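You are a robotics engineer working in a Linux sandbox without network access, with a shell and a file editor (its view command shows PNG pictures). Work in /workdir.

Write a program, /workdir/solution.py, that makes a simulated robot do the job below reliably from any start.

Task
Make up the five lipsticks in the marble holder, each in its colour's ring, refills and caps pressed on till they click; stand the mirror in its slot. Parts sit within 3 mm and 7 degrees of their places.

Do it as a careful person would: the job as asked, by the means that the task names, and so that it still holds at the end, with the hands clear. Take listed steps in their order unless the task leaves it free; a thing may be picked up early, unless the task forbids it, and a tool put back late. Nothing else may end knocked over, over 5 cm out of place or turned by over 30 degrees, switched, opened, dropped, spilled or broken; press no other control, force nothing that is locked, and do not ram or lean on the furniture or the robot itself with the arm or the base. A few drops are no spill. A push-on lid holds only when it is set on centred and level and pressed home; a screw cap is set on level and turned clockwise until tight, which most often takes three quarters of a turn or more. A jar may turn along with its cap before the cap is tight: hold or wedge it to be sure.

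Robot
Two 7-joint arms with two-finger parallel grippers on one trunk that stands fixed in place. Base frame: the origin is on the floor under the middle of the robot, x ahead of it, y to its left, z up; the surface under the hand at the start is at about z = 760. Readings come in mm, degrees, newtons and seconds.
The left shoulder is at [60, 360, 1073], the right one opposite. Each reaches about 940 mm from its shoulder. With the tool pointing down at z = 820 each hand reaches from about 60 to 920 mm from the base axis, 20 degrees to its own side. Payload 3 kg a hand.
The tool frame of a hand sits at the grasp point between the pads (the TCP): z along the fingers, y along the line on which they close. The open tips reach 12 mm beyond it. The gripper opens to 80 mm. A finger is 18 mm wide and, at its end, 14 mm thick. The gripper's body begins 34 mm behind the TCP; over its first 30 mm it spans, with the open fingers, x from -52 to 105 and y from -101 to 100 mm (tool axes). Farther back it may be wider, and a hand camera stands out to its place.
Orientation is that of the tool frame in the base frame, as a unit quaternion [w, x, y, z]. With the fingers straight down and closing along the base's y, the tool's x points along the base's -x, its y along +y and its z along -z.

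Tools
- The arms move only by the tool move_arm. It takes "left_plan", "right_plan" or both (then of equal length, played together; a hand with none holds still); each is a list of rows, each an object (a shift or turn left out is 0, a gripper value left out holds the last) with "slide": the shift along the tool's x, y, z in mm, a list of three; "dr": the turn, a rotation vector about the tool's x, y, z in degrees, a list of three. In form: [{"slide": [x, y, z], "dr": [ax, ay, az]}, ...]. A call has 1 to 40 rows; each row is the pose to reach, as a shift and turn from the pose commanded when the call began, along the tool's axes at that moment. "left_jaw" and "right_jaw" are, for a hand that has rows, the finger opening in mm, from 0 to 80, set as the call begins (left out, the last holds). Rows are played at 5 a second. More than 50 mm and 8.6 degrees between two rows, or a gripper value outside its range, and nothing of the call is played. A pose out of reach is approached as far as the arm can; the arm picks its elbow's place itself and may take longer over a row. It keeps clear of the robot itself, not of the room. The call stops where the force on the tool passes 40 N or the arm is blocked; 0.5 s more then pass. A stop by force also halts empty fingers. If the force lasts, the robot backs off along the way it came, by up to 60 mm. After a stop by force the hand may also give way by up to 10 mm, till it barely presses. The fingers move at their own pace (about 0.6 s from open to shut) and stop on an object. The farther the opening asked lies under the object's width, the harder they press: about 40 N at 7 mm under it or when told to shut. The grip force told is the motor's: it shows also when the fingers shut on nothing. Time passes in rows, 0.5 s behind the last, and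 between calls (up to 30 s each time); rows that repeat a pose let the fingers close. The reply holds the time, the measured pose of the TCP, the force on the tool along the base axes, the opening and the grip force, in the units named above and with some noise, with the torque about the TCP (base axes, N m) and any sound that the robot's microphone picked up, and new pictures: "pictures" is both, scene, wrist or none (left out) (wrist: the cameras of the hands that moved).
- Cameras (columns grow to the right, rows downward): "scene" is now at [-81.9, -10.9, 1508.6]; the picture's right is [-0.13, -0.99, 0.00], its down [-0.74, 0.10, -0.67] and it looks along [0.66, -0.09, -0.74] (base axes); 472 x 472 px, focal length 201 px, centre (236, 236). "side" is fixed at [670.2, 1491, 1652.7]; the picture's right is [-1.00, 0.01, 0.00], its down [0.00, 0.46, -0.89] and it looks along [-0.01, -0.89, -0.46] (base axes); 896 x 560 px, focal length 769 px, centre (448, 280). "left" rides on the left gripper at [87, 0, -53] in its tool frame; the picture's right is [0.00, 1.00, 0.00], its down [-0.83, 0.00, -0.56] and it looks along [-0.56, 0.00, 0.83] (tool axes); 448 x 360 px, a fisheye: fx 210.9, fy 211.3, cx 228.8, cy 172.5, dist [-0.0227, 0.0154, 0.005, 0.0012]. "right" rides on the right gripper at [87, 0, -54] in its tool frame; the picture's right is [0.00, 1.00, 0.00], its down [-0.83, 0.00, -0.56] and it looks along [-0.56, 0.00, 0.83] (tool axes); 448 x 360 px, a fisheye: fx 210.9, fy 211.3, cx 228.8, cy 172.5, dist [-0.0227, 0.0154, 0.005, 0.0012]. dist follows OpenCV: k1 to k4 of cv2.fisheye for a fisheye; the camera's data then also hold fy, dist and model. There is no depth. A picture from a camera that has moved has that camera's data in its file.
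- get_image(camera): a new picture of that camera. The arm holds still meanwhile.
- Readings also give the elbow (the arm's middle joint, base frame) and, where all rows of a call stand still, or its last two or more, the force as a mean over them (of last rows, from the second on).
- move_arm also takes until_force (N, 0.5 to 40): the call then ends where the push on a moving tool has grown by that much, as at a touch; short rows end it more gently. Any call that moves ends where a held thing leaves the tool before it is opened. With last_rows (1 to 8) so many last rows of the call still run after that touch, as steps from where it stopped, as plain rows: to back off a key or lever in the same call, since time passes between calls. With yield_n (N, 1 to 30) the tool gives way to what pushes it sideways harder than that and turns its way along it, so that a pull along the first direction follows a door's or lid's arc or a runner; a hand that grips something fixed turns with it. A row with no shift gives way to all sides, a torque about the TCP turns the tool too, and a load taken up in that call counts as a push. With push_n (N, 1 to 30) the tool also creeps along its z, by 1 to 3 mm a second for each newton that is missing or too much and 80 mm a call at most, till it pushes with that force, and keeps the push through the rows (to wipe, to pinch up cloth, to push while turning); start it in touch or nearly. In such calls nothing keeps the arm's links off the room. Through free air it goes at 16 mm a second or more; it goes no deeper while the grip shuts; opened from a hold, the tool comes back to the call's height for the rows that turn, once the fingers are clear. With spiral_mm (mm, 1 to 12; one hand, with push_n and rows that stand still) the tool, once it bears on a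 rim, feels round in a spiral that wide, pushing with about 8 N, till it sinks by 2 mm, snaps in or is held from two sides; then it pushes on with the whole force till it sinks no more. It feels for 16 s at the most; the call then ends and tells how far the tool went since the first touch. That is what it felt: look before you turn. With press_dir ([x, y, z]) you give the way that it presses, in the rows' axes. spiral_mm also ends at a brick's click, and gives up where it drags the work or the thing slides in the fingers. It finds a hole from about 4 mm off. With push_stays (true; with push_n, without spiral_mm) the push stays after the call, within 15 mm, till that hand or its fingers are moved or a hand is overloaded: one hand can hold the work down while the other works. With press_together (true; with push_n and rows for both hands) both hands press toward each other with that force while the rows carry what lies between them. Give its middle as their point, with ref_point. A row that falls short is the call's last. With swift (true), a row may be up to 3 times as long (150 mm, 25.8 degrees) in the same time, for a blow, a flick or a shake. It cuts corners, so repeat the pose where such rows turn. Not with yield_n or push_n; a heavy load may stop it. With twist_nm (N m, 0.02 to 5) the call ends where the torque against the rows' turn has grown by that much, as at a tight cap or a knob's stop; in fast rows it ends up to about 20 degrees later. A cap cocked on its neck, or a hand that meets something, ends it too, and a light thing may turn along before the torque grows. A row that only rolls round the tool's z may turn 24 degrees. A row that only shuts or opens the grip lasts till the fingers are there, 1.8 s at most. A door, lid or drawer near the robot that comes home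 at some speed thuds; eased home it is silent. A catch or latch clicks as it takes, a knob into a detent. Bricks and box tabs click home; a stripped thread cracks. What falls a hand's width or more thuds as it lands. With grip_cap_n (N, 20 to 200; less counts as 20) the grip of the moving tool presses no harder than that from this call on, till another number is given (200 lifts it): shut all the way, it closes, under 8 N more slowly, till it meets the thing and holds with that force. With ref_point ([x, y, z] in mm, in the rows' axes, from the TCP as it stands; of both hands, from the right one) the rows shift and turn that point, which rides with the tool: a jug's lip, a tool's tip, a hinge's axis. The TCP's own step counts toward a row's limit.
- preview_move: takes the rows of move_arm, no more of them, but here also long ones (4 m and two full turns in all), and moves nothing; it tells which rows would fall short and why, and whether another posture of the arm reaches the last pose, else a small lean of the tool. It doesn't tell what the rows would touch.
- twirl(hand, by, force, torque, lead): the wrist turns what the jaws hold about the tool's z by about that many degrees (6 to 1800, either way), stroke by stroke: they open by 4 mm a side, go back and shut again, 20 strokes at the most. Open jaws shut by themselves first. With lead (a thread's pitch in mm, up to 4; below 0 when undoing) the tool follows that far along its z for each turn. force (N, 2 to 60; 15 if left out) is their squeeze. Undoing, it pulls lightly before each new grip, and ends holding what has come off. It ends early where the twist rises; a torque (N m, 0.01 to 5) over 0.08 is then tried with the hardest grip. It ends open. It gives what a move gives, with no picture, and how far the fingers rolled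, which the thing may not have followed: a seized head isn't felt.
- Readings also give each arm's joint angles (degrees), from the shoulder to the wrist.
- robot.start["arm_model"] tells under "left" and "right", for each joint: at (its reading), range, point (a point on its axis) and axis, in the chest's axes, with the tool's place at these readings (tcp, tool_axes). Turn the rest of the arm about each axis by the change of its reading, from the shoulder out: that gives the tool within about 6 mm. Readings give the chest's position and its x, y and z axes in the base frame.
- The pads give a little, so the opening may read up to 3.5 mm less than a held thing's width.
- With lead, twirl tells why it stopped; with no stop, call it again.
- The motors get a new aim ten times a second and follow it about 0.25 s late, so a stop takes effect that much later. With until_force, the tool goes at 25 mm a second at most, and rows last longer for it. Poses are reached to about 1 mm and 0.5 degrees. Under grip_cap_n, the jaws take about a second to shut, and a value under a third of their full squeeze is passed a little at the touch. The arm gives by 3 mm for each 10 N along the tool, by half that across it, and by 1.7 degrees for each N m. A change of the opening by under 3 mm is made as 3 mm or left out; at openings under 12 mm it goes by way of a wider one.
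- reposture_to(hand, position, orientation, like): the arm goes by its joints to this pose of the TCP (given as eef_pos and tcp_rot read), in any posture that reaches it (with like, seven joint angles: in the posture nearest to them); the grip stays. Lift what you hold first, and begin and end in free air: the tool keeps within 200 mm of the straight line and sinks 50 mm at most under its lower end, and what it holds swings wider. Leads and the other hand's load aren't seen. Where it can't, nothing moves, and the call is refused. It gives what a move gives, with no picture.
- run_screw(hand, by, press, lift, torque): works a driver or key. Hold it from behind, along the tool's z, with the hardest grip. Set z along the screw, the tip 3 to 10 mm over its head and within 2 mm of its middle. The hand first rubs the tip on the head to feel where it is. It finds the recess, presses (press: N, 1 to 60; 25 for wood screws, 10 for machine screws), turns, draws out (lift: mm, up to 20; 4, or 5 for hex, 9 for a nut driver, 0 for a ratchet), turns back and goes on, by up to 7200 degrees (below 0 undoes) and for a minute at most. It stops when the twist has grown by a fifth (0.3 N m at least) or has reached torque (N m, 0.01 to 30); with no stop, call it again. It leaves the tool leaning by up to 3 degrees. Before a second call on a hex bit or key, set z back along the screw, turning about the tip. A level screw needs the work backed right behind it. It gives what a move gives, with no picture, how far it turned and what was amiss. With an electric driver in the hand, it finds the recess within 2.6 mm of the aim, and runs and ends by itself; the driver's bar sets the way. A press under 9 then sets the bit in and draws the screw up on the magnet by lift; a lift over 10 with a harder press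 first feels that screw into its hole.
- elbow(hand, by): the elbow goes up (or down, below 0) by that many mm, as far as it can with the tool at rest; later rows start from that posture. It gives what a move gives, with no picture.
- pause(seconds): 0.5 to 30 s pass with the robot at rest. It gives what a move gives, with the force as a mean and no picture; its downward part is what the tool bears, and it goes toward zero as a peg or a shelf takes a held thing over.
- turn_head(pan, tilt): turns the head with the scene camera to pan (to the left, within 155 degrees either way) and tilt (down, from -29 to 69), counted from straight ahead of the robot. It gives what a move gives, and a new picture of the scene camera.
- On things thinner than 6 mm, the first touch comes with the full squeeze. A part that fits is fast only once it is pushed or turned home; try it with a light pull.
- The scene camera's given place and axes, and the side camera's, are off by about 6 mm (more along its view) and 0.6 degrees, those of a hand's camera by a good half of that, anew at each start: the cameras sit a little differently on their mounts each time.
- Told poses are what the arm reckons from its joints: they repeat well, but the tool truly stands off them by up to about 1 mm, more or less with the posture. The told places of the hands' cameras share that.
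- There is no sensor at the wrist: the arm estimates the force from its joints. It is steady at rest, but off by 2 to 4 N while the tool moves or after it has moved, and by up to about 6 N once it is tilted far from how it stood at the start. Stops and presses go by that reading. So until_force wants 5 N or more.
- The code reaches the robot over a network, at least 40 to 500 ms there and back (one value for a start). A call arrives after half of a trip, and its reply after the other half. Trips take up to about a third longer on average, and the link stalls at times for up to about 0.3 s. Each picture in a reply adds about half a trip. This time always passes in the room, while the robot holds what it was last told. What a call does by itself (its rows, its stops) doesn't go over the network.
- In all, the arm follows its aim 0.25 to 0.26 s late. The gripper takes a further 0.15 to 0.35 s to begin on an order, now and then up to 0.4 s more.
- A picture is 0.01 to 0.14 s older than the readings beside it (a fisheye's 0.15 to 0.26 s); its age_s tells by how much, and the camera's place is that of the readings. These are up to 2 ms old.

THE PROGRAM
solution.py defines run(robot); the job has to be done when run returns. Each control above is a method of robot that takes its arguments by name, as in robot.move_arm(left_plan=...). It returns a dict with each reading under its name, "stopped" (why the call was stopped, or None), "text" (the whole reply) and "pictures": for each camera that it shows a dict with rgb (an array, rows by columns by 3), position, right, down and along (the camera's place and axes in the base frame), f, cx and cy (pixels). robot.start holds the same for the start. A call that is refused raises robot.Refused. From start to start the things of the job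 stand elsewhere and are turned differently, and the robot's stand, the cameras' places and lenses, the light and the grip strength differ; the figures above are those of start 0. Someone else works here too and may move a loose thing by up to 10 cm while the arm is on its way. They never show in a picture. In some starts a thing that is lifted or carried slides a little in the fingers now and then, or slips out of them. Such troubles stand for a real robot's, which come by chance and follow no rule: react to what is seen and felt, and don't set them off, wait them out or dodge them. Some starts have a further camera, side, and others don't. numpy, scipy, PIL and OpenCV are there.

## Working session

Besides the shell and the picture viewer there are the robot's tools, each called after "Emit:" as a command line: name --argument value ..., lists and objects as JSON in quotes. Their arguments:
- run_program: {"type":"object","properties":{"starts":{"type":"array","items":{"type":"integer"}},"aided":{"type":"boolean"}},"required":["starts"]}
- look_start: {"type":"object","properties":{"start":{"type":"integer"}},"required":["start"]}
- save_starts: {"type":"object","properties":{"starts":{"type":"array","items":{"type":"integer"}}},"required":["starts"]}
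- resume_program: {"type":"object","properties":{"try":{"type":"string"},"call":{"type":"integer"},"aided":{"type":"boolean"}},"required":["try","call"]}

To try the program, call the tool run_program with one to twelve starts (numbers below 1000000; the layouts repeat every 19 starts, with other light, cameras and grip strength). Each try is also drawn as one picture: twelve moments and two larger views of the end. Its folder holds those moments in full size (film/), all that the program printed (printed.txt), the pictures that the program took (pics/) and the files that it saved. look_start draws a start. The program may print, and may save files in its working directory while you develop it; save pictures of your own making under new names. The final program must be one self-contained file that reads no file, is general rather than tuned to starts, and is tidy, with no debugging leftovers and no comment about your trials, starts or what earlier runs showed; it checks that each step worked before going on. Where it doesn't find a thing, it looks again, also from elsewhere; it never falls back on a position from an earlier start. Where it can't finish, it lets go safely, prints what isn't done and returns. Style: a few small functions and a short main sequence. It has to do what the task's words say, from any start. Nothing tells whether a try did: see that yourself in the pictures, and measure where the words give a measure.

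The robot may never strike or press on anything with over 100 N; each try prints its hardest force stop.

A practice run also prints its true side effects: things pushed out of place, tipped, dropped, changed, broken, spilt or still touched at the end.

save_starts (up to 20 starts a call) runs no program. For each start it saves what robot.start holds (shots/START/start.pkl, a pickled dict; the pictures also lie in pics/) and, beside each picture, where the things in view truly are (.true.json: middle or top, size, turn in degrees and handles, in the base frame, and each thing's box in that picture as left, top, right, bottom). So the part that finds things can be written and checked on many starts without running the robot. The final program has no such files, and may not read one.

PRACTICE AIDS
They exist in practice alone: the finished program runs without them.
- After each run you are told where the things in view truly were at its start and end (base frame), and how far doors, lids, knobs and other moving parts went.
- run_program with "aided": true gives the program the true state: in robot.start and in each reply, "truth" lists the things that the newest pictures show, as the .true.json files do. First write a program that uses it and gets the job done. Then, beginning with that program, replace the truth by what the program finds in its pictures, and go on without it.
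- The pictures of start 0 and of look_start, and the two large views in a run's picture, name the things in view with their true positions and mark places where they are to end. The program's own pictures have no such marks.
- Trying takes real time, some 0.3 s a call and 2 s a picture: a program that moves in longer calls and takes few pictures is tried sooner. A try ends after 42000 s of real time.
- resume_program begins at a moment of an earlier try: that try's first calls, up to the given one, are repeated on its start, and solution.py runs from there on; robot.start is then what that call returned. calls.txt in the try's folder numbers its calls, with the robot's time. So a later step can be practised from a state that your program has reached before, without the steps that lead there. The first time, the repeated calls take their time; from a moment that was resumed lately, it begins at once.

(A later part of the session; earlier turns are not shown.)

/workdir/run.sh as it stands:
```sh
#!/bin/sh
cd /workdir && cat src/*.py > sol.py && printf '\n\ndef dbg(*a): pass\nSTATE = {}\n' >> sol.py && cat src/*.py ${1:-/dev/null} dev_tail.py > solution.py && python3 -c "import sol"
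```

```bash
cd /workdir && n=$(grep -n "didn't get" runs/027_start59/log.txt | head -1 | cut -d: -f1); sed -n "$((n-12)),$((n+32))p" runs/027_start59/log.txt | cut -c1-220; grep -n "stopped in row" runs/02[678]_start*/log.txt | grep -v "touch" | sed 's/.*stopped in row [0-9]* //' | cut -c1-90 | sort | uniq -c | sort -rn | head
```

```text
  #628  t1419.1 r 6 [469.7, -283.2, 919.3] F [1.5, -0.6, -1.5] w 20.7 29.5 q [  7  -7   4 153  -2  33 -96] 
  #629  t1421.7 r 9 [506.4, 21.3, 925.6] F [2.0, -0.9, -1.7] w 20.7 28.9 q [  20   15   17  128   75   31 -119] 
  #630  t1423.9 l 8 [506.3, 130.0, 1024.5] F [1.1, 1.0, -0.5] w 37.6 0.0 q [ -14   -8   30  139   63   54 -116] 
  #631  t1425.9 l 4 [506.4, 84.6, 976.8] F [1.6, -0.7, -0.8] w 79.9 0.0 q [ -10    1   34  138   68   43 -119] pic124 {'left_jaw': 80.0}
  #632  t1429.3 l 14 [506.9, 84.3, 977.3] F [2.0, 0.0, -0.1] w 79.9 0.1 q [ -9   1  32 138  67  44 -29] pic125 {'left_jaw': 80.0}
in giver [-0.58 -1.21 -7.5 ] [ 0.02  0.   -0.19] 0.53
  #633  t1431.2 l 3 [507.5, 62.3, 981.2] F [1.7, 1.4, -0.2] w 30.8 0.1 q [ -6   2  35 136  51  37 -12] {'left_jaw': 31.0}
  #634  t1432.2 l 2 [507.0, 55.1, 968.3] F [1.5, 0.7, -0.2] w 30.8 0.0 q [ -5   4  35 136  52  34 -12] 
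  #635  t1434.2 l 8 [507.7, 45.0, 954.2] F [1.2, 1.9, 1.3] w 30.8 0.0 q [ -4   7  36 135  52  31 -12] {'until_force': 7} stopped in row 7 (left hand): the force on the tool changed by as much as was asked (hand on the ot
  #636  t1436.0 l 4 [507.9, 38.9, 946.4] F [1.5, 2.2, -0.2] w 30.8 0.1 q [ -4   8  36 134  52  30 -12] {'until_force': 7} stopped in row 4 (left hand): the force on the tool changed by as much as was asked (hand on the o
  #637  t1437.7 l 5 [507.5, 39.7, 946.8] F [0.7, 0.0, -0.6] w 30.8 0.0 q [ -3   8  36 135  52  30 -12] {'left_jaw': 31.0}
  #638  t1439.7 l 7 [507.2, 78.0, 1004.9] F [0.5, -0.9, -1.2] w 30.8 0.0 q [ -6  -3  33 136  51  42 -11] 
TROUBLE the left hand didn't get the pink cap
  #639  t1440.5 l 1 [507.4, 77.7, 1005.3] F [0.5, -0.7, -0.9] w 30.8 0.2 q [ -6  -3  33 136  51  42 -11] 
  #640  t1443.7 l 13 [486.7, 371.8, 1082.6] F [0.8, 0.2, 0.3] w 30.8 0.1 q [-16 -22  13 140   5  62 -96] 
  #641  t1444.6 r 1 [507.4, 17.1, 922.7] F [1.3, -0.9, -1.0] w 20.7 28.7 q [  19   15   18  128   77   32 -122] 
  #642  t1459.6 r 11 [486.5, -317.8, 920.3] F [1.2, 0.7, -0.8] w 20.7 29.2 q [ 10   0  -3 142  -5  51 -13] 
  #643  t1461.8 r 8 [486.0, -317.3, 835.0] F [-0.1, -1.2, -0.3] w 20.7 28.6 q [  9  12  -3 143  -4  37 -12] 
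  #644  t1464.4 r 10 [485.8, -317.0, 785.7] F [1.3, -0.2, 0.9] w 20.7 29.0 q [  9  20  -2 142  -5  31 -12] {'until_force': 7}
  #645  t1466.5 r 9 [486.5, -317.6, 782.1] F [0.9, 0.0, 0.9] w 20.7 29.1 q [  9  20  -2 142  -5  30 -12] {'until_force': 7} stopped in row 7 (right hand): touch's line, as far along as the tool got
  #646  t1468.4 r 5 [486.5, -317.5, 782.1] F [0.7, 0.1, 0.9] w 30.8 0.1 q [  9  20  -2 142  -5  30 -12] {'right_jaw': 30.7}
  #647  t1469.6 r 3 [489.9, -315.2, 804.0] F [-0.2, -0.1, -2.0] w 30.8 0.1 q [  9  17  -2 142  -5  33 -12] 
  #648  t1471.4 r 6 [490.6, -315.3, 919.4] F [0.8, -0.1, -1.3] w 30.8 0.1 q [  9   0  -2 141  -4  50 -13] 
  #649  t1474.0 r 9 [486.5, -300.1, 1080.4] F [2.0, -0.5, -2.0] w 30.8 0.1 q [ 15 -21  -6 139  -2  62 -80] 
  #650  t1479.4 l 23 [499.1, 16.9, 919.4] F [1.3, 1.4, -1.2] w 79.6 0.1 q [ 13  15  25 125 -10  42 119] pic126 {'left_jaw': 80.0}
holder [507.92  45.2  164.4 ] [ 2.4  -0.65  0.5 ] 0.82
  #651  t1484.3 l 21 [485.2, 371.9, 1081.4] F [0.9, 0.8, -0.5] w 79.6 0.1 q [  3 -22  -5 140  -2  62 -90] 
  #652  t1487.6 r 13 [500.3, 16.7, 919.3] F [1.1, -1.4, -2.1] w 79.6 0.0 q [ 30  17  11 120  -5  43 -30] pic127 {'right_jaw': 80.0}
holder [504.96  46.55 163.29] [-2.96  1.35 -1.11] 0.82
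  #653  t1491.3 r 11 [487.1, -299.7, 1079.9] F [0.9, -0.2, -0.7] w 79.6 0.1 q [ 13 -20  -5 139  -2  62 -80] 
  #654  t1492.1 l 1 [486.2, 371.8, 1080.5] F [0.9, 0.5, 0.2] w 79.6 0.1 q [  3 -22  -4 140  -2  62 -90] {'left_jaw': 80.0}
  #655  t1495.5 l 14 [555.8, 174.6, 992.0] F [1.6, 1.7, 0.5] w 79.6 0.1 q [  20    2    0  128    0   50 -159] pic128 
  #656  t1497.8 l 8 [556.4, 354.7, 1051.8] F [1.8, 1.5, -0.4] w 79.6 0.1 q [  10   -8  -10  130   -2   57 -178] pic129 
  #657  t1500.9 l 12 [516.5, 294.2, 1012.1] F [2.8, 0.3, -0.2] w 79.6 0.0 q [  8 -10   0 140   0  51 -92] pic130 
  #658  t1504.4 l 14 [566.6, 274.5, 992.3] F [-0.2, 0.9, 1.2] w 79.6 0.1 q [  5   0   5 131   0  49   0] pic131 
  #659  t1506.7 l 8 [565.8, 454.7, 1082.0] F [1.4, 1.4, 0.3] w 79.6 0.1 q [ -5  -6  -6 124  -1  62 -20] pic132 
  #660  t1508.8 l 7 [456.5, 354.4, 1051.4] F [1.1, 1.9, -1.6] w 79.6 0.0 q [  0 -26   1 148   0  57  -9] pic133 
  #661  t1511.1 l 8 [456.7, 173.8, 992.6] F [0.0, 1.8, -0.4] w 79.6 0.0 q [  9 -13  16 145   5  48  12] pic134 
  #662  t1513.2 l 7 [497.4, 24.8, 1001.8] F [0.7, 0.5, -0.5] w 79.6 0.0 q [ 14   6  24 123  -3  52  30] pic135 
  #663  t1514.3 l 2 [497.3, 25.0, 1040.7] F [0.4, 0.4, -1.6] w 79.6 0.1 q [ 14   2  24 120  -1  58  29] 
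  #664  t1517.1 l 11 [485.4, 372.1, 1080.4] F [-1.4, 0.9, -0.2] w 79.6 0.0 q [  6 -22  -7 140  -3  61 -89] 
tray [525.95 316.39  -2.28] 0.84

    brown cap [773.4 513.4 771. ] [-0.08 -1.    0.  ] 0.28 [ 0.16 -0.1 ] 
    brown refill [778.8 563.7 768.2] [ 0.01 -1.    0.  ] 0.47 [ 0.12 -0.03]
      8 (left hand): the held thing left the tool; the commanded pose is now the measured one
      7 (right hand): the held thing left the tool; the commanded pose is now the measured one
      3 (left hand): the force on the tool changed by as much as was asked (hand on the other arm)
```

```bash
cd /workdir && export OMP_NUM_THREADS=1 OPENBLAS_NUM_THREADS=1 && python3 final.py final_v2.py && ./run.sh && grep -c "tmp_main\|def restore" solution.py; tail -5 solution.py
```

```text
1991 lines
0
    except Exception:
        dbg(_tb.format_exc()); print('CRASH', _tb.format_exc().splitlines()[-1])
    finally:
        dbg('cpu', _time.process_time() - t)
        _pickle.dump(dict(pics=spy.pics, state=STATE), open('dump.pkl', 'wb'))
```

Emit:
run_program --starts '[100,101,102,103,104,105,106]'

```text
start 100: the program ran to its end; ended at 1991 s after 839 calls; force stops 0; side effects: none; picture: runs/030_start100/film.png
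truly, at the start (base frame, mm): lipstick holder middle [460.0, -14.0, 773.0], turned 16.0 degrees; red lipstick case middle [467.0, 193.0, 785.0], turned -123.0 degrees; pink lipstick case middle [477.0, -241.0, 780.0], turned -162.0 degrees; orange lipstick case middle [416.0, 271.0, 785.0], turned 141.0 degrees; purple lipstick case middle [427.0, -285.0, 785.0], turned -84.0 degrees; brown lipstick case middle [459.0, 376.0, 780.0], turned 29.0 degrees; two-sided mirror middle [518.0, -380.0, 807.0], turned -90.0 degrees; red lipstick refill middle [433.0, -338.0, 773.0], turned 20.0 degrees; pink lipstick refill middle [499.0, 113.0, 773.0], turned 50.0 degrees; orange lipstick refill middle [399.0, -333.0, 773.0], turned -54.0 degrees; purple lipstick refill middle [570.0, 268.0, 768.0], turned -1.0 degrees; brown lipstick refill middle [427.0, 132.0, 773.0], turned 130.0 degrees; red lipstick cap middle [510.0, 291.0, 792.0], turned -90.0 degrees; pink lipstick cap middle [520.0, -454.0, 776.0], turned 135.0 degrees; orange lipstick cap middle [508.0, 148.0, 776.0], turned -161.0 degrees; purple lipstick cap middle [582.0, -457.0, 771.0], turned 83.0 degrees
truly, at the end (base frame, mm): lipstick holder middle [460.0, -14.0, 773.0], turned 16.0 degrees; red lipstick case middle [377.0, -47.0, 788.0], turned 72.0 degrees; pink lipstick case middle [420.0, -35.0, 788.0], turned -146.0 degrees; orange lipstick case middle [463.0, -24.0, 788.0], turned 83.0 degrees; purple lipstick case middle [504.0, -12.0, 788.0], turned -155.0 degrees; brown lipstick case middle [547.0, 0.0, 788.0], turned -129.0 degrees; two-sided mirror middle [452.0, 16.0, 810.0], turned -165.0 degrees; red lipstick refill middle [377.0, -47.0, 822.0], turned 116.0 degrees; pink lipstick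 refill middle [420.0, -35.0, 822.0], turned 115.0 degrees; orange lipstick refill middle [463.0, -24.0, 822.0], turned 95.0 degrees; purple lipstick refill middle [504.0, -12.0, 822.0], turned 119.0 degrees; brown lipstick refill middle [547.0, 0.0, 822.0], turned 97.0 degrees; red lipstick cap middle [377.0, -47.0, 825.0], turned 93.0 degrees; pink lipstick cap middle [420.0, -35.0, 825.0], turned 105.0 degrees; orange lipstick cap middle [463.0, -24.0, 825.0], turned 15.0 degrees; purple lipstick cap middle [504.0, -12.0, 825.0], turned 105.0 degrees
Trouble: the fingers missed the orange case.
Trouble: the brown cap slipped.
The five lipsticks are made up and the mirror is in its slot.

start 101: the program ran to its end; ended at 2070 s after 893 calls; force stops 0; side effects: none; picture: runs/030_start101/film.png
truly, at the start (base frame, mm): lipstick holder middle [584.0, -103.0, 773.0], turned -73.0 degrees; red lipstick case middle [659.0, 330.0, 780.0], turned -137.0 degrees; pink lipstick case middle [643.0, -328.0, 785.0], turned 59.0 degrees; orange lipstick case middle [522.0, 146.0, 785.0], turned 175.0 degrees; purple lipstick case middle [638.0, -475.0, 785.0], turned -28.0 degrees; brown lipstick case middle [513.0, 211.0, 785.0], turned -19.0 degrees; two-sided mirror middle [639.0, -405.0, 807.0], turned -83.0 degrees; red lipstick refill middle [455.0, -508.0, 768.0], turned 163.0 degrees; pink lipstick refill middle [592.0, 69.0, 773.0], turned 51.0 degrees; orange lipstick refill middle [576.0, -304.0, 773.0], turned -83.0 degrees; purple lipstick refill middle [616.0, 211.0, 773.0], turned 44.0 degrees; brown lipstick refill middle [501.0, 57.0, 773.0], turned -89.0 degrees; red lipstick cap middle [666.0, 114.0, 771.0], turned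 -80.0 degrees; pink lipstick cap middle [520.0, -383.0, 776.0], turned -7.0 degrees; orange lipstick cap middle [563.0, 118.0, 776.0], turned 136.0 degrees; purple lipstick cap middle [571.0, -409.0, 776.0], turned -62.0 degrees
truly, at the end (base frame, mm): lipstick holder middle [584.0, -103.0, 773.0], turned -73.0 degrees; red lipstick case middle [549.0, -21.0, 788.0], turned 160.0 degrees; pink lipstick case middle [562.0, -63.0, 788.0], turned 56.0 degrees; orange lipstick case middle [575.0, -106.0, 788.0], turned 110.0 degrees; purple lipstick case middle [587.0, -148.0, 788.0], turned -174.0 degrees; brown lipstick case middle [600.0, -189.0, 788.0], turned 174.0 degrees; two-sided mirror middle [614.0, -95.0, 810.0], turned -73.0 degrees; red lipstick refill middle [549.0, -21.0, 822.0], turned -152.0 degrees; pink lipstick refill middle [562.0, -63.0, 822.0], turned -131.0 degrees; orange lipstick refill middle [575.0, -106.0, 822.0], turned -158.0 degrees; purple lipstick refill middle [587.0, -148.0, 822.0], turned -177.0 degrees; brown lipstick refill middle [600.0, -189.0, 822.0], turned -41.0 degrees; red lipstick cap middle [549.0, -21.0, 825.0], turned -165.0 degrees; pink lipstick cap middle [562.0, -63.0, 825.0], turned -105.0 degrees; orange lipstick cap middle [575.0, -106.0, 825.0], turned -157.0 degrees; purple lipstick cap middle [587.0, -148.0, 825.0], turned -165.0 degrees
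The five lipsticks are made up and the mirror is in its slot.

start 102: the program ran to its end; ended at 1877 s after 748 calls; force stops 0; side effects: none; picture: runs/030_start102/film.png
truly, at the start (base frame, mm): lipstick holder middle [452.0, 42.0, 773.0], turned -87.0 degrees; red lipstick case middle [401.0, 446.0, 785.0], turned 77.0 degrees; pink lipstick case middle [467.0, -313.0, 785.0], turned 134.0 degrees; orange lipstick case middle [417.0, 307.0, 785.0], turned -171.0 degrees; purple lipstick case middle [501.0, -366.0, 785.0], turned -23.0 degrees; brown lipstick case middle [517.0, 336.0, 785.0], turned -94.0 degrees; two-sided mirror middle [518.0, -280.0, 807.0], turned -90.0 degrees; red lipstick refill middle [510.0, -200.0, 773.0], turned 24.0 degrees; pink lipstick refill middle [541.0, 381.0, 773.0], turned -10.0 degrees; orange lipstick refill middle [413.0, -141.0, 768.0], turned -109.0 degrees; purple lipstick refill middle [433.0, 483.0, 768.0], turned 73.0 degrees; brown lipstick refill middle [493.0, 261.0, 773.0], turned 115.0 degrees; red lipstick cap middle [590.0, 494.0, 771.0], turned 28.0 degrees; pink lipstick cap middle [583.0, -170.0, 771.0], turned 87.0 degrees; orange lipstick cap middle [400.0, 387.0, 776.0], turned -114.0 degrees; purple lipstick cap middle [413.0, -336.0, 776.0], turned -113.0 degrees
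truly, at the end (base frame, mm): lipstick holder middle [452.0, 42.0, 773.0], turned -87.0 degrees; red lipstick case middle [438.0, 129.0, 788.0], turned 62.0 degrees; pink lipstick case middle [440.0, 85.0, 788.0], turned -179.0 degrees; orange lipstick case middle [442.0, 41.0, 788.0], turned 108.0 degrees; purple lipstick case middle [445.0, -2.0, 788.0], turned 147.0 degrees; brown lipstick case middle [447.0, -46.0, 788.0], turned -141.0 degrees; two-sided mirror middle [483.0, 43.0, 810.0], turned -87.0 degrees; red lipstick refill middle [438.0, 129.0, 822.0], turned 172.0 degrees; pink lipstick refill middle [440.0, 85.0, 822.0], turned 156.0 degrees; orange lipstick refill middle [442.0, 41.0, 822.0], turned 88.0 degrees; purple lipstick refill middle [445.0, -2.0, 822.0], turned 168.0 degrees; brown lipstick refill middle [447.0, -46.0, 822.0], turned -168.0 degrees; red lipstick cap middle [438.0, 129.0, 825.0], turned 84.0 degrees; pink lipstick cap middle [440.0, 85.0, 825.0], turned -175.0 degrees; orange lipstick cap middle [442.0, 41.0, 825.0], turned 175.0 degrees; purple lipstick cap middle [445.0, -2.0, 825.0], turned -174.0 degrees
Trouble: the fingers missed the brown case.
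Trouble: the left hand was stopped: stopped in row 6 (left hand): the held thing left the tool; the commanded pose is now the measured one.
The five lipsticks are made up and the mirror is in its slot.

start 103: the program ran to its end; ended at 1757 s after 739 calls; force stops 0; side effects: none; picture: runs/030_start103/film.png
truly, at the start (base frame, mm): lipstick holder middle [485.0, -89.0, 773.0], turned 98.0 degrees; red lipstick case middle [493.0, 326.0, 780.0], turned -133.0 degrees; pink lipstick case middle [546.0, -529.0, 785.0], turned 29.0 degrees; orange lipstick case middle [389.0, 146.0, 785.0], turned -35.0 degrees; purple lipstick case middle [486.0, -406.0, 785.0], turned 89.0 degrees; brown lipstick case middle [389.0, 228.0, 785.0], turned 172.0 degrees; two-sided mirror middle [529.0, -423.0, 807.0], turned -91.0 degrees; red lipstick refill middle [489.0, -443.0, 773.0], turned -22.0 degrees; pink lipstick refill middle [414.0, 276.0, 773.0], turned -35.0 degrees; orange lipstick refill middle [357.0, -524.0, 768.0], turned 83.0 degrees; purple lipstick refill middle [517.0, 82.0, 788.0], turned -47.0 degrees; brown lipstick refill middle [448.0, 131.0, 773.0], turned 31.0 degrees; red lipstick cap middle [436.0, 76.0, 776.0], turned -97.0 degrees; pink lipstick cap middle [459.0, -523.0, 776.0], turned 171.0 degrees; orange lipstick cap middle [486.0, 139.0, 776.0], turned 57.0 degrees; purple lipstick cap middle [458.0, -325.0, 776.0], turned -154.0 degrees
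truly, at the end (base frame, mm): lipstick holder middle [485.0, -89.0, 773.0], turned 98.0 degrees; red lipstick case middle [509.0, -174.0, 788.0], turned 157.0 degrees; pink lipstick case middle [502.0, -131.0, 788.0], turned -133.0 degrees; orange lipstick case middle [495.0, -87.0, 788.0], turned 20.0 degrees; purple lipstick case middle [489.0, -44.0, 788.0], turned 23.0 degrees; brown lipstick case middle [482.0, 0.0, 788.0], turned -137.0 degrees; two-sided mirror middle [455.0, -93.0, 810.0], turned -82.0 degrees; pink lipstick refill middle [502.0, -131.0, 822.0], turned -177.0 degrees; orange lipstick refill middle [495.0, -87.0, 822.0], turned -134.0 degrees; purple lipstick refill middle [489.0, -44.0, 822.0], turned -8.0 degrees; brown lipstick refill middle [482.0, 0.0, 822.0], turned -113.0 degrees; red lipstick cap middle [509.0, -174.0, 825.0], turned 125.0 degrees; pink lipstick cap middle [502.0, -131.0, 825.0], turned -146.0 degrees; orange lipstick cap middle [495.0, -87.0, 825.0], turned -173.0 degrees; purple lipstick cap middle [489.0, -44.0, 825.0], turned -175.0 degrees; brown lipstick cap middle [482.0, 0.0, 825.0], turned -170.0 degrees
The five lipsticks are made up and the mirror is in its slot.

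start 104: the program ran to its end; ended at 1562 s after 682 calls; force stops 0; side effects: none; picture: runs/030_start104/film.png
truly, at the start (base frame, mm): lipstick holder middle [688.0, -59.0, 773.0], turned -78.0 degrees; red lipstick case middle [764.0, 102.0, 780.0], turned 42.0 degrees; pink lipstick case middle [722.0, -311.0, 785.0], turned -1.0 degrees; orange lipstick case middle [695.0, 208.0, 785.0], turned 60.0 degrees; purple lipstick case middle [660.0, -457.0, 785.0], turned -62.0 degrees; brown lipstick case middle [789.0, 322.0, 785.0], turned -33.0 degrees; two-sided mirror middle [773.0, -349.0, 807.0], turned -89.0 degrees; red lipstick refill middle [694.0, -388.0, 773.0], turned 52.0 degrees; pink lipstick refill middle [605.0, 242.0, 768.0], turned 154.0 degrees; orange lipstick refill middle [610.0, -426.0, 768.0], turned 70.0 degrees; purple lipstick refill middle [678.0, 313.0, 773.0], turned -73.0 degrees; brown lipstick refill middle [818.0, 116.0, 768.0], turned 3.0 degrees; red lipstick cap middle [613.0, 384.0, 771.0], turned 86.0 degrees; pink lipstick cap middle [674.0, -250.0, 776.0], turned -18.0 degrees; orange lipstick cap middle [696.0, 264.0, 776.0], turned 9.0 degrees; purple lipstick cap middle [669.0, -313.0, 776.0], turned -116.0 degrees
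truly, at the end (base frame, mm): lipstick holder middle [688.0, -59.0, 773.0], turned -78.0 degrees; red lipstick case middle [659.0, 25.0, 788.0], turned -19.0 degrees; pink lipstick case middle [668.0, -18.0, 788.0], turned -67.0 degrees; orange lipstick case middle [678.0, -60.0, 788.0], turned -8.0 degrees; purple lipstick case middle [687.0, -104.0, 788.0], turned 136.0 degrees; brown lipstick case middle [697.0, -146.0, 788.0], turned -4.0 degrees; two-sided mirror middle [718.0, -53.0, 810.0], turned -78.0 degrees; red lipstick refill middle [659.0, 25.0, 822.0], turned -176.0 degrees; pink lipstick refill middle [668.0, -18.0, 822.0], turned -153.0 degrees; orange lipstick refill middle [678.0, -60.0, 822.0], turned -158.0 degrees; purple lipstick refill middle [687.0, -104.0, 822.0], turned 44.0 degrees; brown lipstick refill middle [697.0, -146.0, 822.0], turned -156.0 degrees; red lipstick cap middle [659.0, 25.0, 825.0], turned 160.0 degrees; pink lipstick cap middle [668.0, -18.0, 825.0], turned -165.0 degrees; orange lipstick cap middle [678.0, -60.0, 825.0], turned -171.0 degrees; purple lipstick cap middle [687.0, -104.0, 825.0], turned 60.0 degrees
Trouble: the fingers missed the purple refill.
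The five lipsticks are made up and the mirror is in its slot.

start 105: the program ran to its end; ended at 2199 s after 869 calls; force stops 0; side effects: none; picture: runs/030_start105/film.png
truly, at the start (base frame, mm): lipstick holder middle [515.0, -104.0, 773.0], turned -102.0 degrees; red lipstick case middle [518.0, 299.0, 785.0], turned 165.0 degrees; pink lipstick case middle [497.0, -293.0, 780.0], turned 1.0 degrees; orange lipstick case middle [634.0, 244.0, 778.0], turned -152.0 degrees; purple lipstick case middle [486.0, -482.0, 785.0], turned 145.0 degrees; brown lipstick case middle [438.0, 143.0, 785.0], turned -169.0 degrees; two-sided mirror middle [568.0, -430.0, 807.0], turned -90.0 degrees; red lipstick refill middle [533.0, -441.0, 773.0], turned 38.0 degrees; pink lipstick refill middle [583.0, 154.0, 773.0], turned -163.0 degrees; orange lipstick refill middle [407.0, -471.0, 768.0], turned 164.0 degrees; purple lipstick refill middle [500.0, 183.0, 773.0], turned 165.0 degrees; brown lipstick refill middle [524.0, 236.0, 773.0], turned 107.0 degrees; red lipstick cap middle [585.0, 97.0, 776.0], turned -86.0 degrees; pink lipstick cap middle [454.0, -322.0, 776.0], turned -180.0 degrees; orange lipstick cap middle [535.0, 136.0, 776.0], turned 150.0 degrees; purple lipstick cap middle [549.0, -352.0, 776.0], turned -127.0 degrees
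truly, at the end (base frame, mm): lipstick holder middle [515.0, -104.0, 773.0], turned -102.0 degrees; red lipstick case middle [403.0, 616.0, 771.0], turned -63.0 degrees; pink lipstick case middle [515.0, -59.0, 788.0], turned 50.0 degrees; orange lipstick case middle [505.0, -102.0, 788.0], turned 176.0 degrees; purple lipstick case middle [496.0, -144.0, 788.0], turned 164.0 degrees; brown lipstick case middle [487.0, -188.0, 788.0], turned -137.0 degrees; two-sided mirror middle [545.0, -110.0, 810.0], turned -103.0 degrees; red lipstick refill middle [533.0, -441.0, 773.0], turned 38.0 degrees; pink lipstick refill middle [515.0, -59.0, 822.0], turned 163.0 degrees; orange lipstick refill middle [505.0, -102.0, 822.0], turned -89.0 degrees; purple lipstick refill middle [496.0, -144.0, 822.0], turned 177.0 degrees; brown lipstick refill middle [487.0, -188.0, 822.0], turned 176.0 degrees; red lipstick cap middle [585.0, 97.0, 776.0], turned 175.0 degrees; pink lipstick cap middle [515.0, -59.0, 825.0], turned 170.0 degrees; orange lipstick cap middle [505.0, -102.0, 825.0], turned 171.0 degrees; purple lipstick cap middle [496.0, -144.0, 825.0], turned 25.0 degrees
Trouble: the red case slipped.
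Trouble: the orange case has swung so far in the fingers that the hands would meet.
Trouble: no case shows.
Trouble: no case shows.
Trouble: no case shows.
Trouble: no case shows.
Trouble: no case shows.
Trouble: no case shows.
Trouble: no case shows.
Trouble: no case shows.
Not done: the red case isn't in; the red refill isn't in; the red cap isn't in.

start 106: the program ran to its end; ended at 1782 s after 758 calls; force stops 0; side effects: none; picture: runs/030_start106/film.png
truly, at the start (base frame, mm): lipstick holder middle [646.0, -35.0, 773.0], turned 89.0 degrees; red lipstick case middle [699.0, 342.0, 785.0], turned -36.0 degrees; pink lipstick case middle [640.0, -386.0, 785.0], turned -40.0 degrees; orange lipstick case middle [722.0, 246.0, 785.0], turned -93.0 degrees; purple lipstick case middle [606.0, -192.0, 780.0], turned 161.0 degrees; brown lipstick case middle [620.0, 408.0, 785.0], turned -96.0 degrees; two-sided mirror middle [718.0, -330.0, 807.0], turned -90.0 degrees; red lipstick refill middle [596.0, -336.0, 773.0], turned -20.0 degrees; pink lipstick refill middle [584.0, 361.0, 773.0], turned -3.0 degrees; orange lipstick refill middle [688.0, -274.0, 773.0], turned 17.0 degrees; purple lipstick refill middle [760.0, 162.0, 768.0], turned 121.0 degrees; brown lipstick refill middle [583.0, 263.0, 773.0], turned -18.0 degrees; red lipstick cap middle [607.0, 324.0, 776.0], turned -79.0 degrees; pink lipstick cap middle [633.0, -429.0, 776.0], turned 163.0 degrees; orange lipstick cap middle [713.0, 292.0, 776.0], turned -165.0 degrees; purple lipstick cap middle [774.0, -386.0, 771.0], turned -68.0 degrees
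truly, at the end (base frame, mm): lipstick holder middle [646.0, -35.0, 773.0], turned 89.0 degrees; red lipstick case middle [655.0, -123.0, 788.0], turned -86.0 degrees; pink lipstick case middle [656.0, -79.0, 788.0], turned -12.0 degrees; orange lipstick case middle [656.0, -36.0, 788.0], turned -169.0 degrees; purple lipstick case middle [656.0, 9.0, 788.0], turned -143.0 degrees; brown lipstick case middle [657.0, 53.0, 788.0], turned -176.0 degrees; two-sided mirror middle [615.0, -35.0, 810.0], turned -91.0 degrees; red lipstick refill middle [655.0, -123.0, 822.0], turned -172.0 degrees; pink lipstick refill middle [656.0, -79.0, 822.0], turned 174.0 degrees; orange lipstick refill middle [656.0, -36.0, 822.0], turned -170.0 degrees; purple lipstick refill middle [656.0, 9.0, 822.0], turned 157.0 degrees; brown lipstick refill middle [657.0, 53.0, 822.0], turned 174.0 degrees; red lipstick cap middle [655.0, -123.0, 825.0], turned 30.0 degrees; pink lipstick cap middle [656.0, -79.0, 825.0], turned -175.0 degrees; orange lipstick cap middle [656.0, -36.0, 825.0], turned 180.0 degrees; purple lipstick cap middle [656.0, 9.0, 825.0], turned -163.0 degrees
Trouble: the fingers missed the red cap.
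Trouble: there is no room for the fingers at the purple cap.
The five lipsticks are made up and the mirror is in its slot.
```

View /workdir/runs/030_start105/film.png

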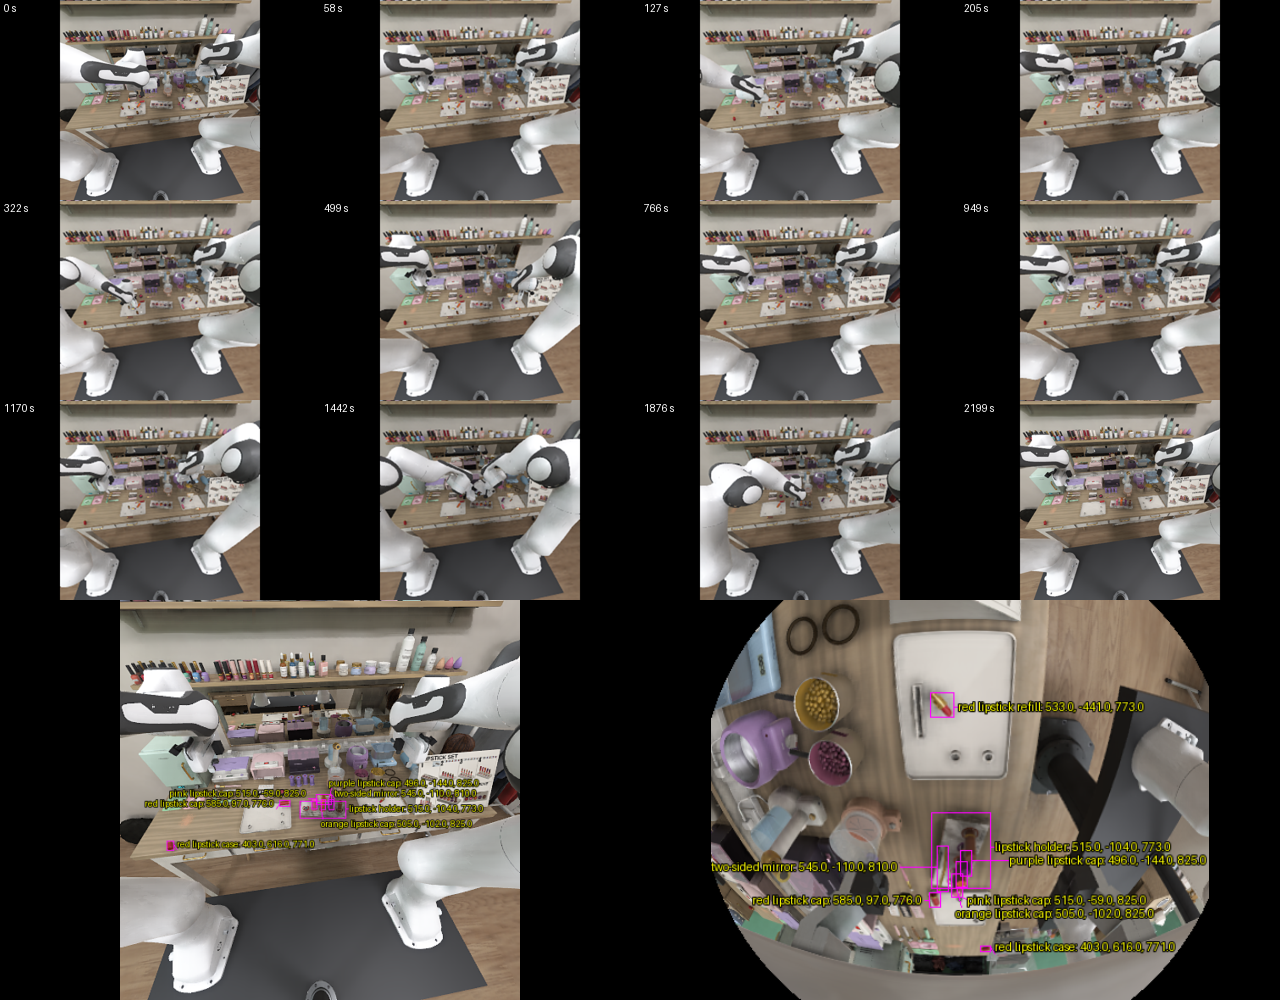

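```bash
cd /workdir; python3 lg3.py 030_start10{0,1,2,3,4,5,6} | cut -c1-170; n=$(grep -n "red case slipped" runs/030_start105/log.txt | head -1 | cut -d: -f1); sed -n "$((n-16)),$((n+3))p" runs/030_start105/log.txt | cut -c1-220
```

```text
--- 030_start100 14/16 first tap
red case in l -0.73 5 taps [0.44 0.17 16.25] [0.26 0.43 16.45] [0.27 0.02 16.45] .. [0.19 0.21 1.05] slid [0. -0.72 -0.95] 0.73
orange case in l -0.76 !the fingers missed the orange case
purple refill pushed l -1.67
pink cap passed r -0.24 slid [0. -0.62 -0.66] 0.42
pink cap passed r -0.24 3 taps [0.89 0.74 29.05] [-1.49 -0.01 30.65] [0.68 0.27 3.05] .. [0.68 0.27 3.05] slid [0. -0.62 -0.66] 0.42
purple cap passed r -0.74 slid [0.01 0.4 6.96] 0.36
brown cap moved l -0.24 !the brown cap slipped
hang 71.4 slide 1.2
--- 030_start101 15/16 first tap
purple case in r -1.76 slid [-0.05 1.98 0.47] 0.58
brown case in l -0.83 10 taps [0.13 -0.32 14.64] [0.38 -0.51 14.82] [2.21 -0.01 16.2] .. [-1.74 -0.46 -0.97] slid [-0.07 0.49 1.05] 0.72
orange refill pushed r -1.87
brown refill pushed l -1.43
brown refill pushed l -1.44
brown refill pushed l -1.34
brown refill pushed l -1.24
brown refill pushed l -1.23
brown refill pushed l -1.23
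brown refill pushed l -1.23
brown refill pushed l -1.53
purple cap passed r -0.49 in giver [3.86 -0.62 -10.74] [0. 0. 0.03] 0.5
hang 72.2 slide -0.3
--- 030_start102 13/16 first tap
brown case in l -0.7 !the fingers missed the brown case
brown case in l -0.69 2 taps [-0.58 0.12 14.57] [-0.97 -0.13 -0.73] .. [-0.97 -0.13 -0.73] slid [0.02 0.78 2.93] 0.75
orange refill pushed r -1.24
brown cap passed l -1.08 2 taps [-0.63 -0.63 28.19] [-0.83 0.77 1.59] .. [-0.83 0.77 1.59] slid [0. -0.34 0.74] 0.65
red cap passed l -0.33 !the left hand was stopped: stopped in row 6 (left hand): the h
pink cap passed r -0.28 2 taps [-0.34 0.41 26.54] [-0.8 0.26 0.34] .. [-0.8 0.26 0.34] slid [0. 0.79 1.28] 0.59
hang 72.1 slide -0.55
--- 030_start103 15/16 first tap
brown refill passed l -1.3 slid [0. 2.28 0.14] 0.86
orange refill pushed r -2.75
orange refill pushed r -2.74
orange refill pushed r -3.58
purple cap passed r -0.85 2 taps [-1.02 0.53 28.96] [-0.35 -0.27 2.56] .. [-0.35 -0.27 2.56] slid [-0. 0.26 -1.61] 0.57
hang 72.6 slide 0.95
--- 030_start104 15/16 first tap
brown case in l -1.7 slid [0.18 -1.51 0.54] 0.91
purple refill passed l -1.38 !the fingers missed the purple refill
pink cap passed r -2.02 3 taps [-0.74 0.38 28.36] [-0.91 0.23 28.36] [1.19 -0.39 1.87] .. [1.19 -0.39 1.87] slid [-0. -1.12 -0.33] 0.49
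hang 79.4 slide -0.55
--- 030_start105 13/13 first tap
red case in l -0.71 !the red case slipped
orange case passed l -0.45 !the orange case has swung so far in the fingers that the hands
brown case in l -0.71 !no case shows
brown case in l -0.71 !no case shows
brown case in l -0.71 !no case shows
brown case in l -0.71 !no case shows
brown case in l -0.71 !no case shows
brown case in l -0.71 !no case shows
brown case in l -0.71 !no case shows
brown case in l -0.71 !no case shows
orange refill pushed r -4.61
orange refill pushed r -1.6
orange refill pushed r -2.48
hang 71.7 slide 0.45
--- 030_start106 12/16 first tap
red case in l -0.81 2 taps [-1.59 -0.21 13.92] [-0.7 -0.31 -0.65] .. [-0.7 -0.31 -0.65] slid [0.03 0.6 0.64] 0.76
purple case in r -0.73 7 taps [-0.74 -0.22 14.77] [-1.24 -0.12 14.27] [0.96 -0.22 16.27] .. [-1.03 0.38 -0.93] slid [0. -0.1 1.04] 0.73
brown case in l -0.69 6 taps [-0.98 0.05 14.12] [-0.68 -0.15 14.52] [0.82 0.45 15.92] .. [-0.98 -0.45 -0.98] slid [0. 0.78 0.98] 0.84
red cap moved l -0.25 !the fingers missed the red cap
purple cap moved r -11.43
purple cap moved r -11.43 !there is no room for the fingers at the purple cap
purple cap moved r -5.28
purple cap passed r -3.54 6 taps [-0.45 0.89 26.9] [-0.96 -0.61 25.6] [1.45 0.49 26.7] .. [-1.55 -0.11 -0.89] slid [-0.01 0.95 2.71] 0.56
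hang 71.4 slide -0.55
    purple case [ 484.5 -482.1  785.5] [0. 0. 1.] 0.39 [0.38 0.36]
  option red case in -0.71
== red case in left -0.71 None
snapshot 0
  #40  t107.1 l 8 [516.8, 300.1, 899.7] F [2.3, -0.3, -1.7] w 80.1 0.1 q [-14   3  21 145  -2  33 -82] pic26 {'left_jaw': 80.0}
  #41  t110.0 l 11 [516.6, 298.9, 899.9] F [1.2, -0.2, -0.3] w 80.1 0.0 q [-11   2  18 145  -1  32  -3] 
  #42  t111.2 l 3 [517.6, 300.2, 882.7] F [1.5, -0.3, 0.6] w 80.1 0.1 q [-11   5  18 145  -3  29  -2] pic27 {'left_jaw': 80.0}
sight red case [517.69 299.   785.5 ] [0. 0. 1.] moved [ 0.09 -0.25  0.  ] q 0.58 0.75 0.43 0.57
grasp [170.4    0.06  32.08   0.46   0.     6.06] -0.69 [518.14 298.92 797.08] -9.6 [-0.05  0.01] 34.0
  #43 preview_move tNone  every row is in reach
  #44  t113.9 l 2 [518.4, 298.7, 882.7] F [2.7, 0.7, -0.6] w 34.2 0.1 q [-10   5  17 145  -4  30   1] {'left_jaw': 34.0}
  #45  t117.9 l 13 [518.1, 299.0, 818.7] F [1.2, -1.1, -1.3] w 34.2 0.0 q [-11  16  16 144 -13  21   7] {'until_force': 7}
  #46  t120.3 l 9 [518.2, 299.1, 797.1] F [2.0, 1.3, -2.3] w 34.2 0.2 q [ -9  20  14 143 -16  18   9] {'until_force': 7}
  #47  t123.1 l 5 [518.1, 299.1, 797.2] F [2.5, 1.2, -2.3] w 20.4 43.5 q [ -9  20  14 143 -16  18   9] {'left_jaw': 0.0}
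  #48  t124.3 l 3 [517.8, 299.0, 819.0] F [1.9, 0.1, -0.9] w 20.4 43.8 q [-10  16  16 144 -13  21   7] 
  #49  t125.6 l 3 [517.3, 298.8, 869.9] F [0.7, -1.8, -0.7] w 0.0 32.2 q [-13   7  20 145  -6  28   2]  stopped in row 3 (left hand): the held thing left the tool; the commanded pose is now the measured one
TROUBLE the red case slipped
  #50  t126.4 r 1 [495.0, -436.9, 1081.0] F [1.1, -0.9, -0.9] w 80.1 0.0 q [ -28  -20   17  137    6   62 -105] 
  #51  t127.2 l 1 [517.4, 298.7, 869.8] F [0.8, -1.7, -0.8] w 0.0 31.9 q [-13   7  20 145  -6  28   2] 
  #52  t128.0 l 1 [517.9, 299.4, 899.8] F [0.7, 0.4, -0.9] w 0.0 31.8 q [-13   3  20 145  -2  32   0] 
```

```bash
cd /workdir && cat src/e_scene.py
```

```text
# ---------------------------------------------------------------- the scene

HOLDER_HALF = np.array([117.5, 42.5])
VOXEL = 4.0
PLOT = grid(np.arange(160, 1000, VOXEL), np.arange(-800, 720, VOXEL), [0])[:, :, 0]
LEVELS = np.arange(TABLE + 3, 1100, 2 * VOXEL)
FAR, LOW_THINGS = 15.0, 19.0


def floor_masks(view, trays):
    """Three maps: the valid pixels, those that show the table, a tray or a known thing, and those that may show a shadow too."""
    def blur(image, width):
        return cv2.GaussianBlur(image.astype(np.float32), (0, 0), width)
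    rays = view.eye.rays @ view.axes
    spots = view.origin + rays * (TABLE - view.origin[2]) / np.minimum(rays[..., 2:], -0.05)
    known = np.any([view.free == 0] + [depth_in(tray, spots) > -5 for tray in trays], 0)
    off = np.linalg.norm(blur(view.chroma, 1) - WOOD, axis=-1)
    wood = (off < 0.08) & (view.valid > 0)
    light = view.light - np.median(view.light[wood])
    wood &= light > -0.4
    # Wood gets redder in the shade; what is both redder and lighter than the wood around it is something else.
    rosy = blur(view.chroma[..., 0] + 0.12 * light, 1.2)
    for _ in range(2):
        wood &= rosy < blur(rosy * wood, 25) / (blur(wood, 25) + 1e-6) + 0.045
    shade = (off < 0.14) & (light > -0.95) & (light < -0.1)
    return np.dstack([view.valid, view.valid * (known | wood), view.valid * (known | wood | shade)])


def flatness(views, cells):
    """How well the views agree on a pattern at the table's height, up to 1."""
    blur, spots, total, energy, weights = ndimage.gaussian_filter, at_level(cells, TABLE + 3), 0, 0, 0
    for view in views:
        weight, light = ndimage.minimum_filter(view.sample(view.free, spots), 3), view.sample(blur(view.light, 0.8), spots)
        detail = light - blur(light * weight, 2.5) / (blur(weight, 2.5) + 1e-6)
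        total, energy, weights = total + weight * detail, energy + weight * detail ** 2, weights + weight
    shared = blur((total ** 2 - energy) / np.maximum(weights - 1, 1), 2.2)
    return (weights > 2.5) * shared / (blur(energy, 2.2) + 0.003 * weights + 1e-6)


def clutter_heights(views, cells, trays):
    """How high unknown things may reach over each cell: up to where the views see the floor past them."""
    masks = [floor_masks(view, trays) for view in views]
    seen, free, shaded = np.moveaxis([sum(view.sample(mask, at_level(cells, z)) for view, mask in zip(views, masks))
                                      for z in LEVELS[LEVELS < 1040]], -1, 0)
    solid, height = free < 0.4 + 0.12 * seen, LEVELS[:len(seen), None, None] - TABLE
    rooted = ndimage.binary_opening(solid & (np.cumsum(~solid, 0) <= 2) & (seen > 0.5), np.ones((2, 2, 2)))
    rooted = np.max(rooted * height, 0) * rooted[0]
    # Tall things may overhang within their footprint, and of mirror-like things only the top shows.
    nearby = ndimage.grey_dilation(ndimage.grey_opening(rooted, 3), (5, 21))
    tops = ndimage.binary_opening(solid & (seen > 3.5) & (height < 100), np.ones((1, 3, 3)))
    tops = np.max(tops * height, 0) * (ndimage.maximum_filter(rooted, 21) < 200)
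    heights = np.where(nearby > 130, np.maximum(np.minimum(nearby, 4 * rooted), tops),
                       np.maximum(rooted, tops) * (flatness(views, cells) < 0.42))
    low = (shaded[:2].sum(0) < 0.45 * seen[:2].sum(0)) & (seen[0] > 1.5)
    return np.maximum(ndimage.grey_opening(heights, 5), LOW_THINGS * low)


def gaps_around(tops):
    """At each level and cell, the distance from things with these tops (below nil: within them)."""
    def across(mask):
        return VOXEL * cv2.distanceTransform(mask.astype(np.uint8), cv2.DIST_L2, cv2.DIST_MASK_PRECISE).clip(0, 99)
    outside = np.array([across(tops < z) for z in LEVELS])
    drops = (LEVELS - LEVELS[0]).astype(np.float32)[:, None, None]
    return np.array([np.hypot(outside[:i + 1], drops[i::-1]).min(0)
                     - np.minimum(across(tops >= z), 2 * VOXEL * (1 + np.maximum(tops - z, 0) // (2 * VOXEL)))
                     for i, z in enumerate(LEVELS)], np.float32)


class Scene:
    """What is known of the things on the table."""

    def __init__(self):
        self.holder = self.middle = self.mirror = None
        self.trays, self.stands = {}, {}
        self.parts, self.tried, self.surveys, self.refusals = [], [], 0, 0
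        # Parts in the holder and those that clicked there, each as kind and colour.
        self.placed, self.clicked, self.mirror_placed = [], [], False
        self.heights, self.clutter = np.zeros(PLOT.shape[:2]), np.full((len(LEVELS), *PLOT.shape[:2]), FAR, np.float32)

    def side_of(self, point):
        return "left" if point[1] > self.middle[1] else "right"

    def in_holder(self, point):
        return depth_in(self.holder, at_height(point, 0), HOLDER_HALF) > 0

    def due(self, kind):
        """The colours whose lipsticks need a part of this kind next."""
        return [colour for colour in COLOURS if sum(name[1] == colour for name in self.placed) == list(PROFILES).index(kind)]

    def unclicked(self, kind):
        """The colours whose lipsticks end in a part of this kind that isn't pressed home."""
        return [colour for name, colour in self.placed if name == kind != "case" and (kind, colour) not in self.clicked]

    def tries_at(self, part):
        """The tool's axes in the earlier tries at a part where it is now."""
        return [axes for spot, axes in self.tried if np.linalg.norm(spot - part.centre) < 8]

    def seat(self, kind, colour):
        """The part as it is to sit in the holder."""
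        ring = place(self.holder, RINGS)[list(COLOURS).index(colour)]
        return Part(kind, colour, at_height(ring, SEATS[kind] + PROFILES[kind][-1][1] / 2), UP)

    def slot(self):
        """The mirror's pose in the holder."""
        return np.array([*place(self.holder, [[0, SLOT_ROW, 0]])[0, :2], self.holder[2], HOLE_FLOOR, 0])

    def hide_fixtures(self, views):
        """Leave the holder, what sits in it and the mirror out of these views."""
        for view in views:
            view.free = view.valid.copy()
            hide(view, place(self.holder, grid([-112, 112], [-32, 12], [HOLDER_TOP]).reshape(-1, 3)))
            if self.mirror is not None:
                hide(view, mirror_outline(self.mirror))
        for kind, colour in self.placed:
            hide_part(views, self.seat(kind, colour), 2)

    def map_clutter(self, views, sign):
        """Renew the map of all other things on one side of the table."""
        for view in views:
            hide(view, place(self.holder, grid(*[[-h - 2, h + 2] for h in HOLDER_HALF], [TABLE, HOLDER_TOP]).reshape(-1, 3)))
        for part in self.parts:
            hide_part(views, part, 3)
        side = sign * (PLOT[0, :, 1] - self.middle[1]) > 0
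        self.heights[:, side] = clutter_heights(views, PLOT[:, side], self.trays.values())
        self.heights *= np.all([depth_in(tray, PLOT) < -6 for tray in self.trays.values()], 0)
        self.heights *= PLOT[..., 0] > min(tray[0] for tray in self.trays.values()) - TRAY_HALF[0] - 45
        self.heights *= depth_in(self.holder, PLOT, HOLDER_HALF) < -12
        self.clutter = gaps_around(TABLE + np.where(self.heights > 150, 285, self.heights))

    def clutter_gap(self, points):
        index = (points - PLOT[0, 0] - LEVELS[0] * UP) / [VOXEL, VOXEL, 2 * VOXEL]
        return ndimage.map_coordinates(self.clutter, np.moveaxis(index[..., [2, 0, 1]], -1, 0), order=1, mode="nearest")

    def blocks(self):
        """The upright fixtures: pose, half sizes, corner radius and top of each."""
        yield self.holder, HOLDER_HALF, 0, HOLDER_TOP
        for side, tray in self.trays.items():
            yield from ((at_height(spot, 0), (9, 9), 9, STAND_TOP) for spot in place(tray, self.stands[side]))
        if self.mirror is not None:
            yield self.mirror, (MIRROR_HALF, 2.5), 0, self.mirror[3] + MIRROR_HEIGHT
            yield self.mirror, (45, 9), 0, MIRROR_STAND_TOP

    def without(self, part):
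        scene = copy.copy(self)
        scene.parts = [other for other in self.parts if other is not part]
        return scene

    def gap(self, points):
        """The distance of these points from the nearest known thing above the floor, up to FAR."""
        flat = points.reshape(-1, 3)
        gaps = np.full(len(flat), FAR)

        def add(centre, reach, top, gap):
            near = np.flatnonzero(flat[:, 2] < top + FAR)
            near = near[np.hypot(*(flat[near, :2] - centre[:2]).T) < reach + FAR]
            gaps[near] = np.minimum(gaps[near], gap(flat[near]))
        for tray in self.trays.values():
            add(tray, 154, TRAY_RIM,
                lambda p: beyond(np.maximum(-depth_in(tray, p, corner=0), depth_in(tray, p) - 4), p[:, 2] - TRAY_RIM))
        for pose, half, corner, top in self.blocks():
            add(pose, np.hypot(*half), top, lambda p: beyond(-depth_in(pose, p, half, corner), p[:, 2] - top))
        for part in self.parts + [self.seat(*name) for name in self.placed]:
            add(part.centre, 30, part.centre[2] + half_height(part.kind, part.axis[2]), part.gap)
        return gaps.reshape(points.shape[:-1])

    def identify(self, kind):
        """The loose parts of one kind, by the colour that each must have."""
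        colours = [colour for colour in COLOURS if (kind, colour) not in self.placed]
        parts = [part for part in self.parts if part.kind == kind]

        def misfit(part, colour):
            hue = (bearing(part.chroma) - bearing(COLOURS[colour])) / 9
            purity = np.log(max(part.chroma[0], 0.01) / (COLOURS[colour][0] + 0.04)) / 0.16
            doubt = max(1 - part.quality / (0.4 if abs(part.axis[2]) > 0.9 else 0.6), 0)
            return hue ** 2 + purity ** 2 + 25 * doubt
        cost = [[misfit(part, colour) for part in parts] + [18] * 5 for colour in colours]
        found = {colours[i]: parts[j] for i, j in zip(*linear_sum_assignment(cost)) if j < len(parts)}
        for colour, part in found.items():
            part.colour = colour
        return found
```

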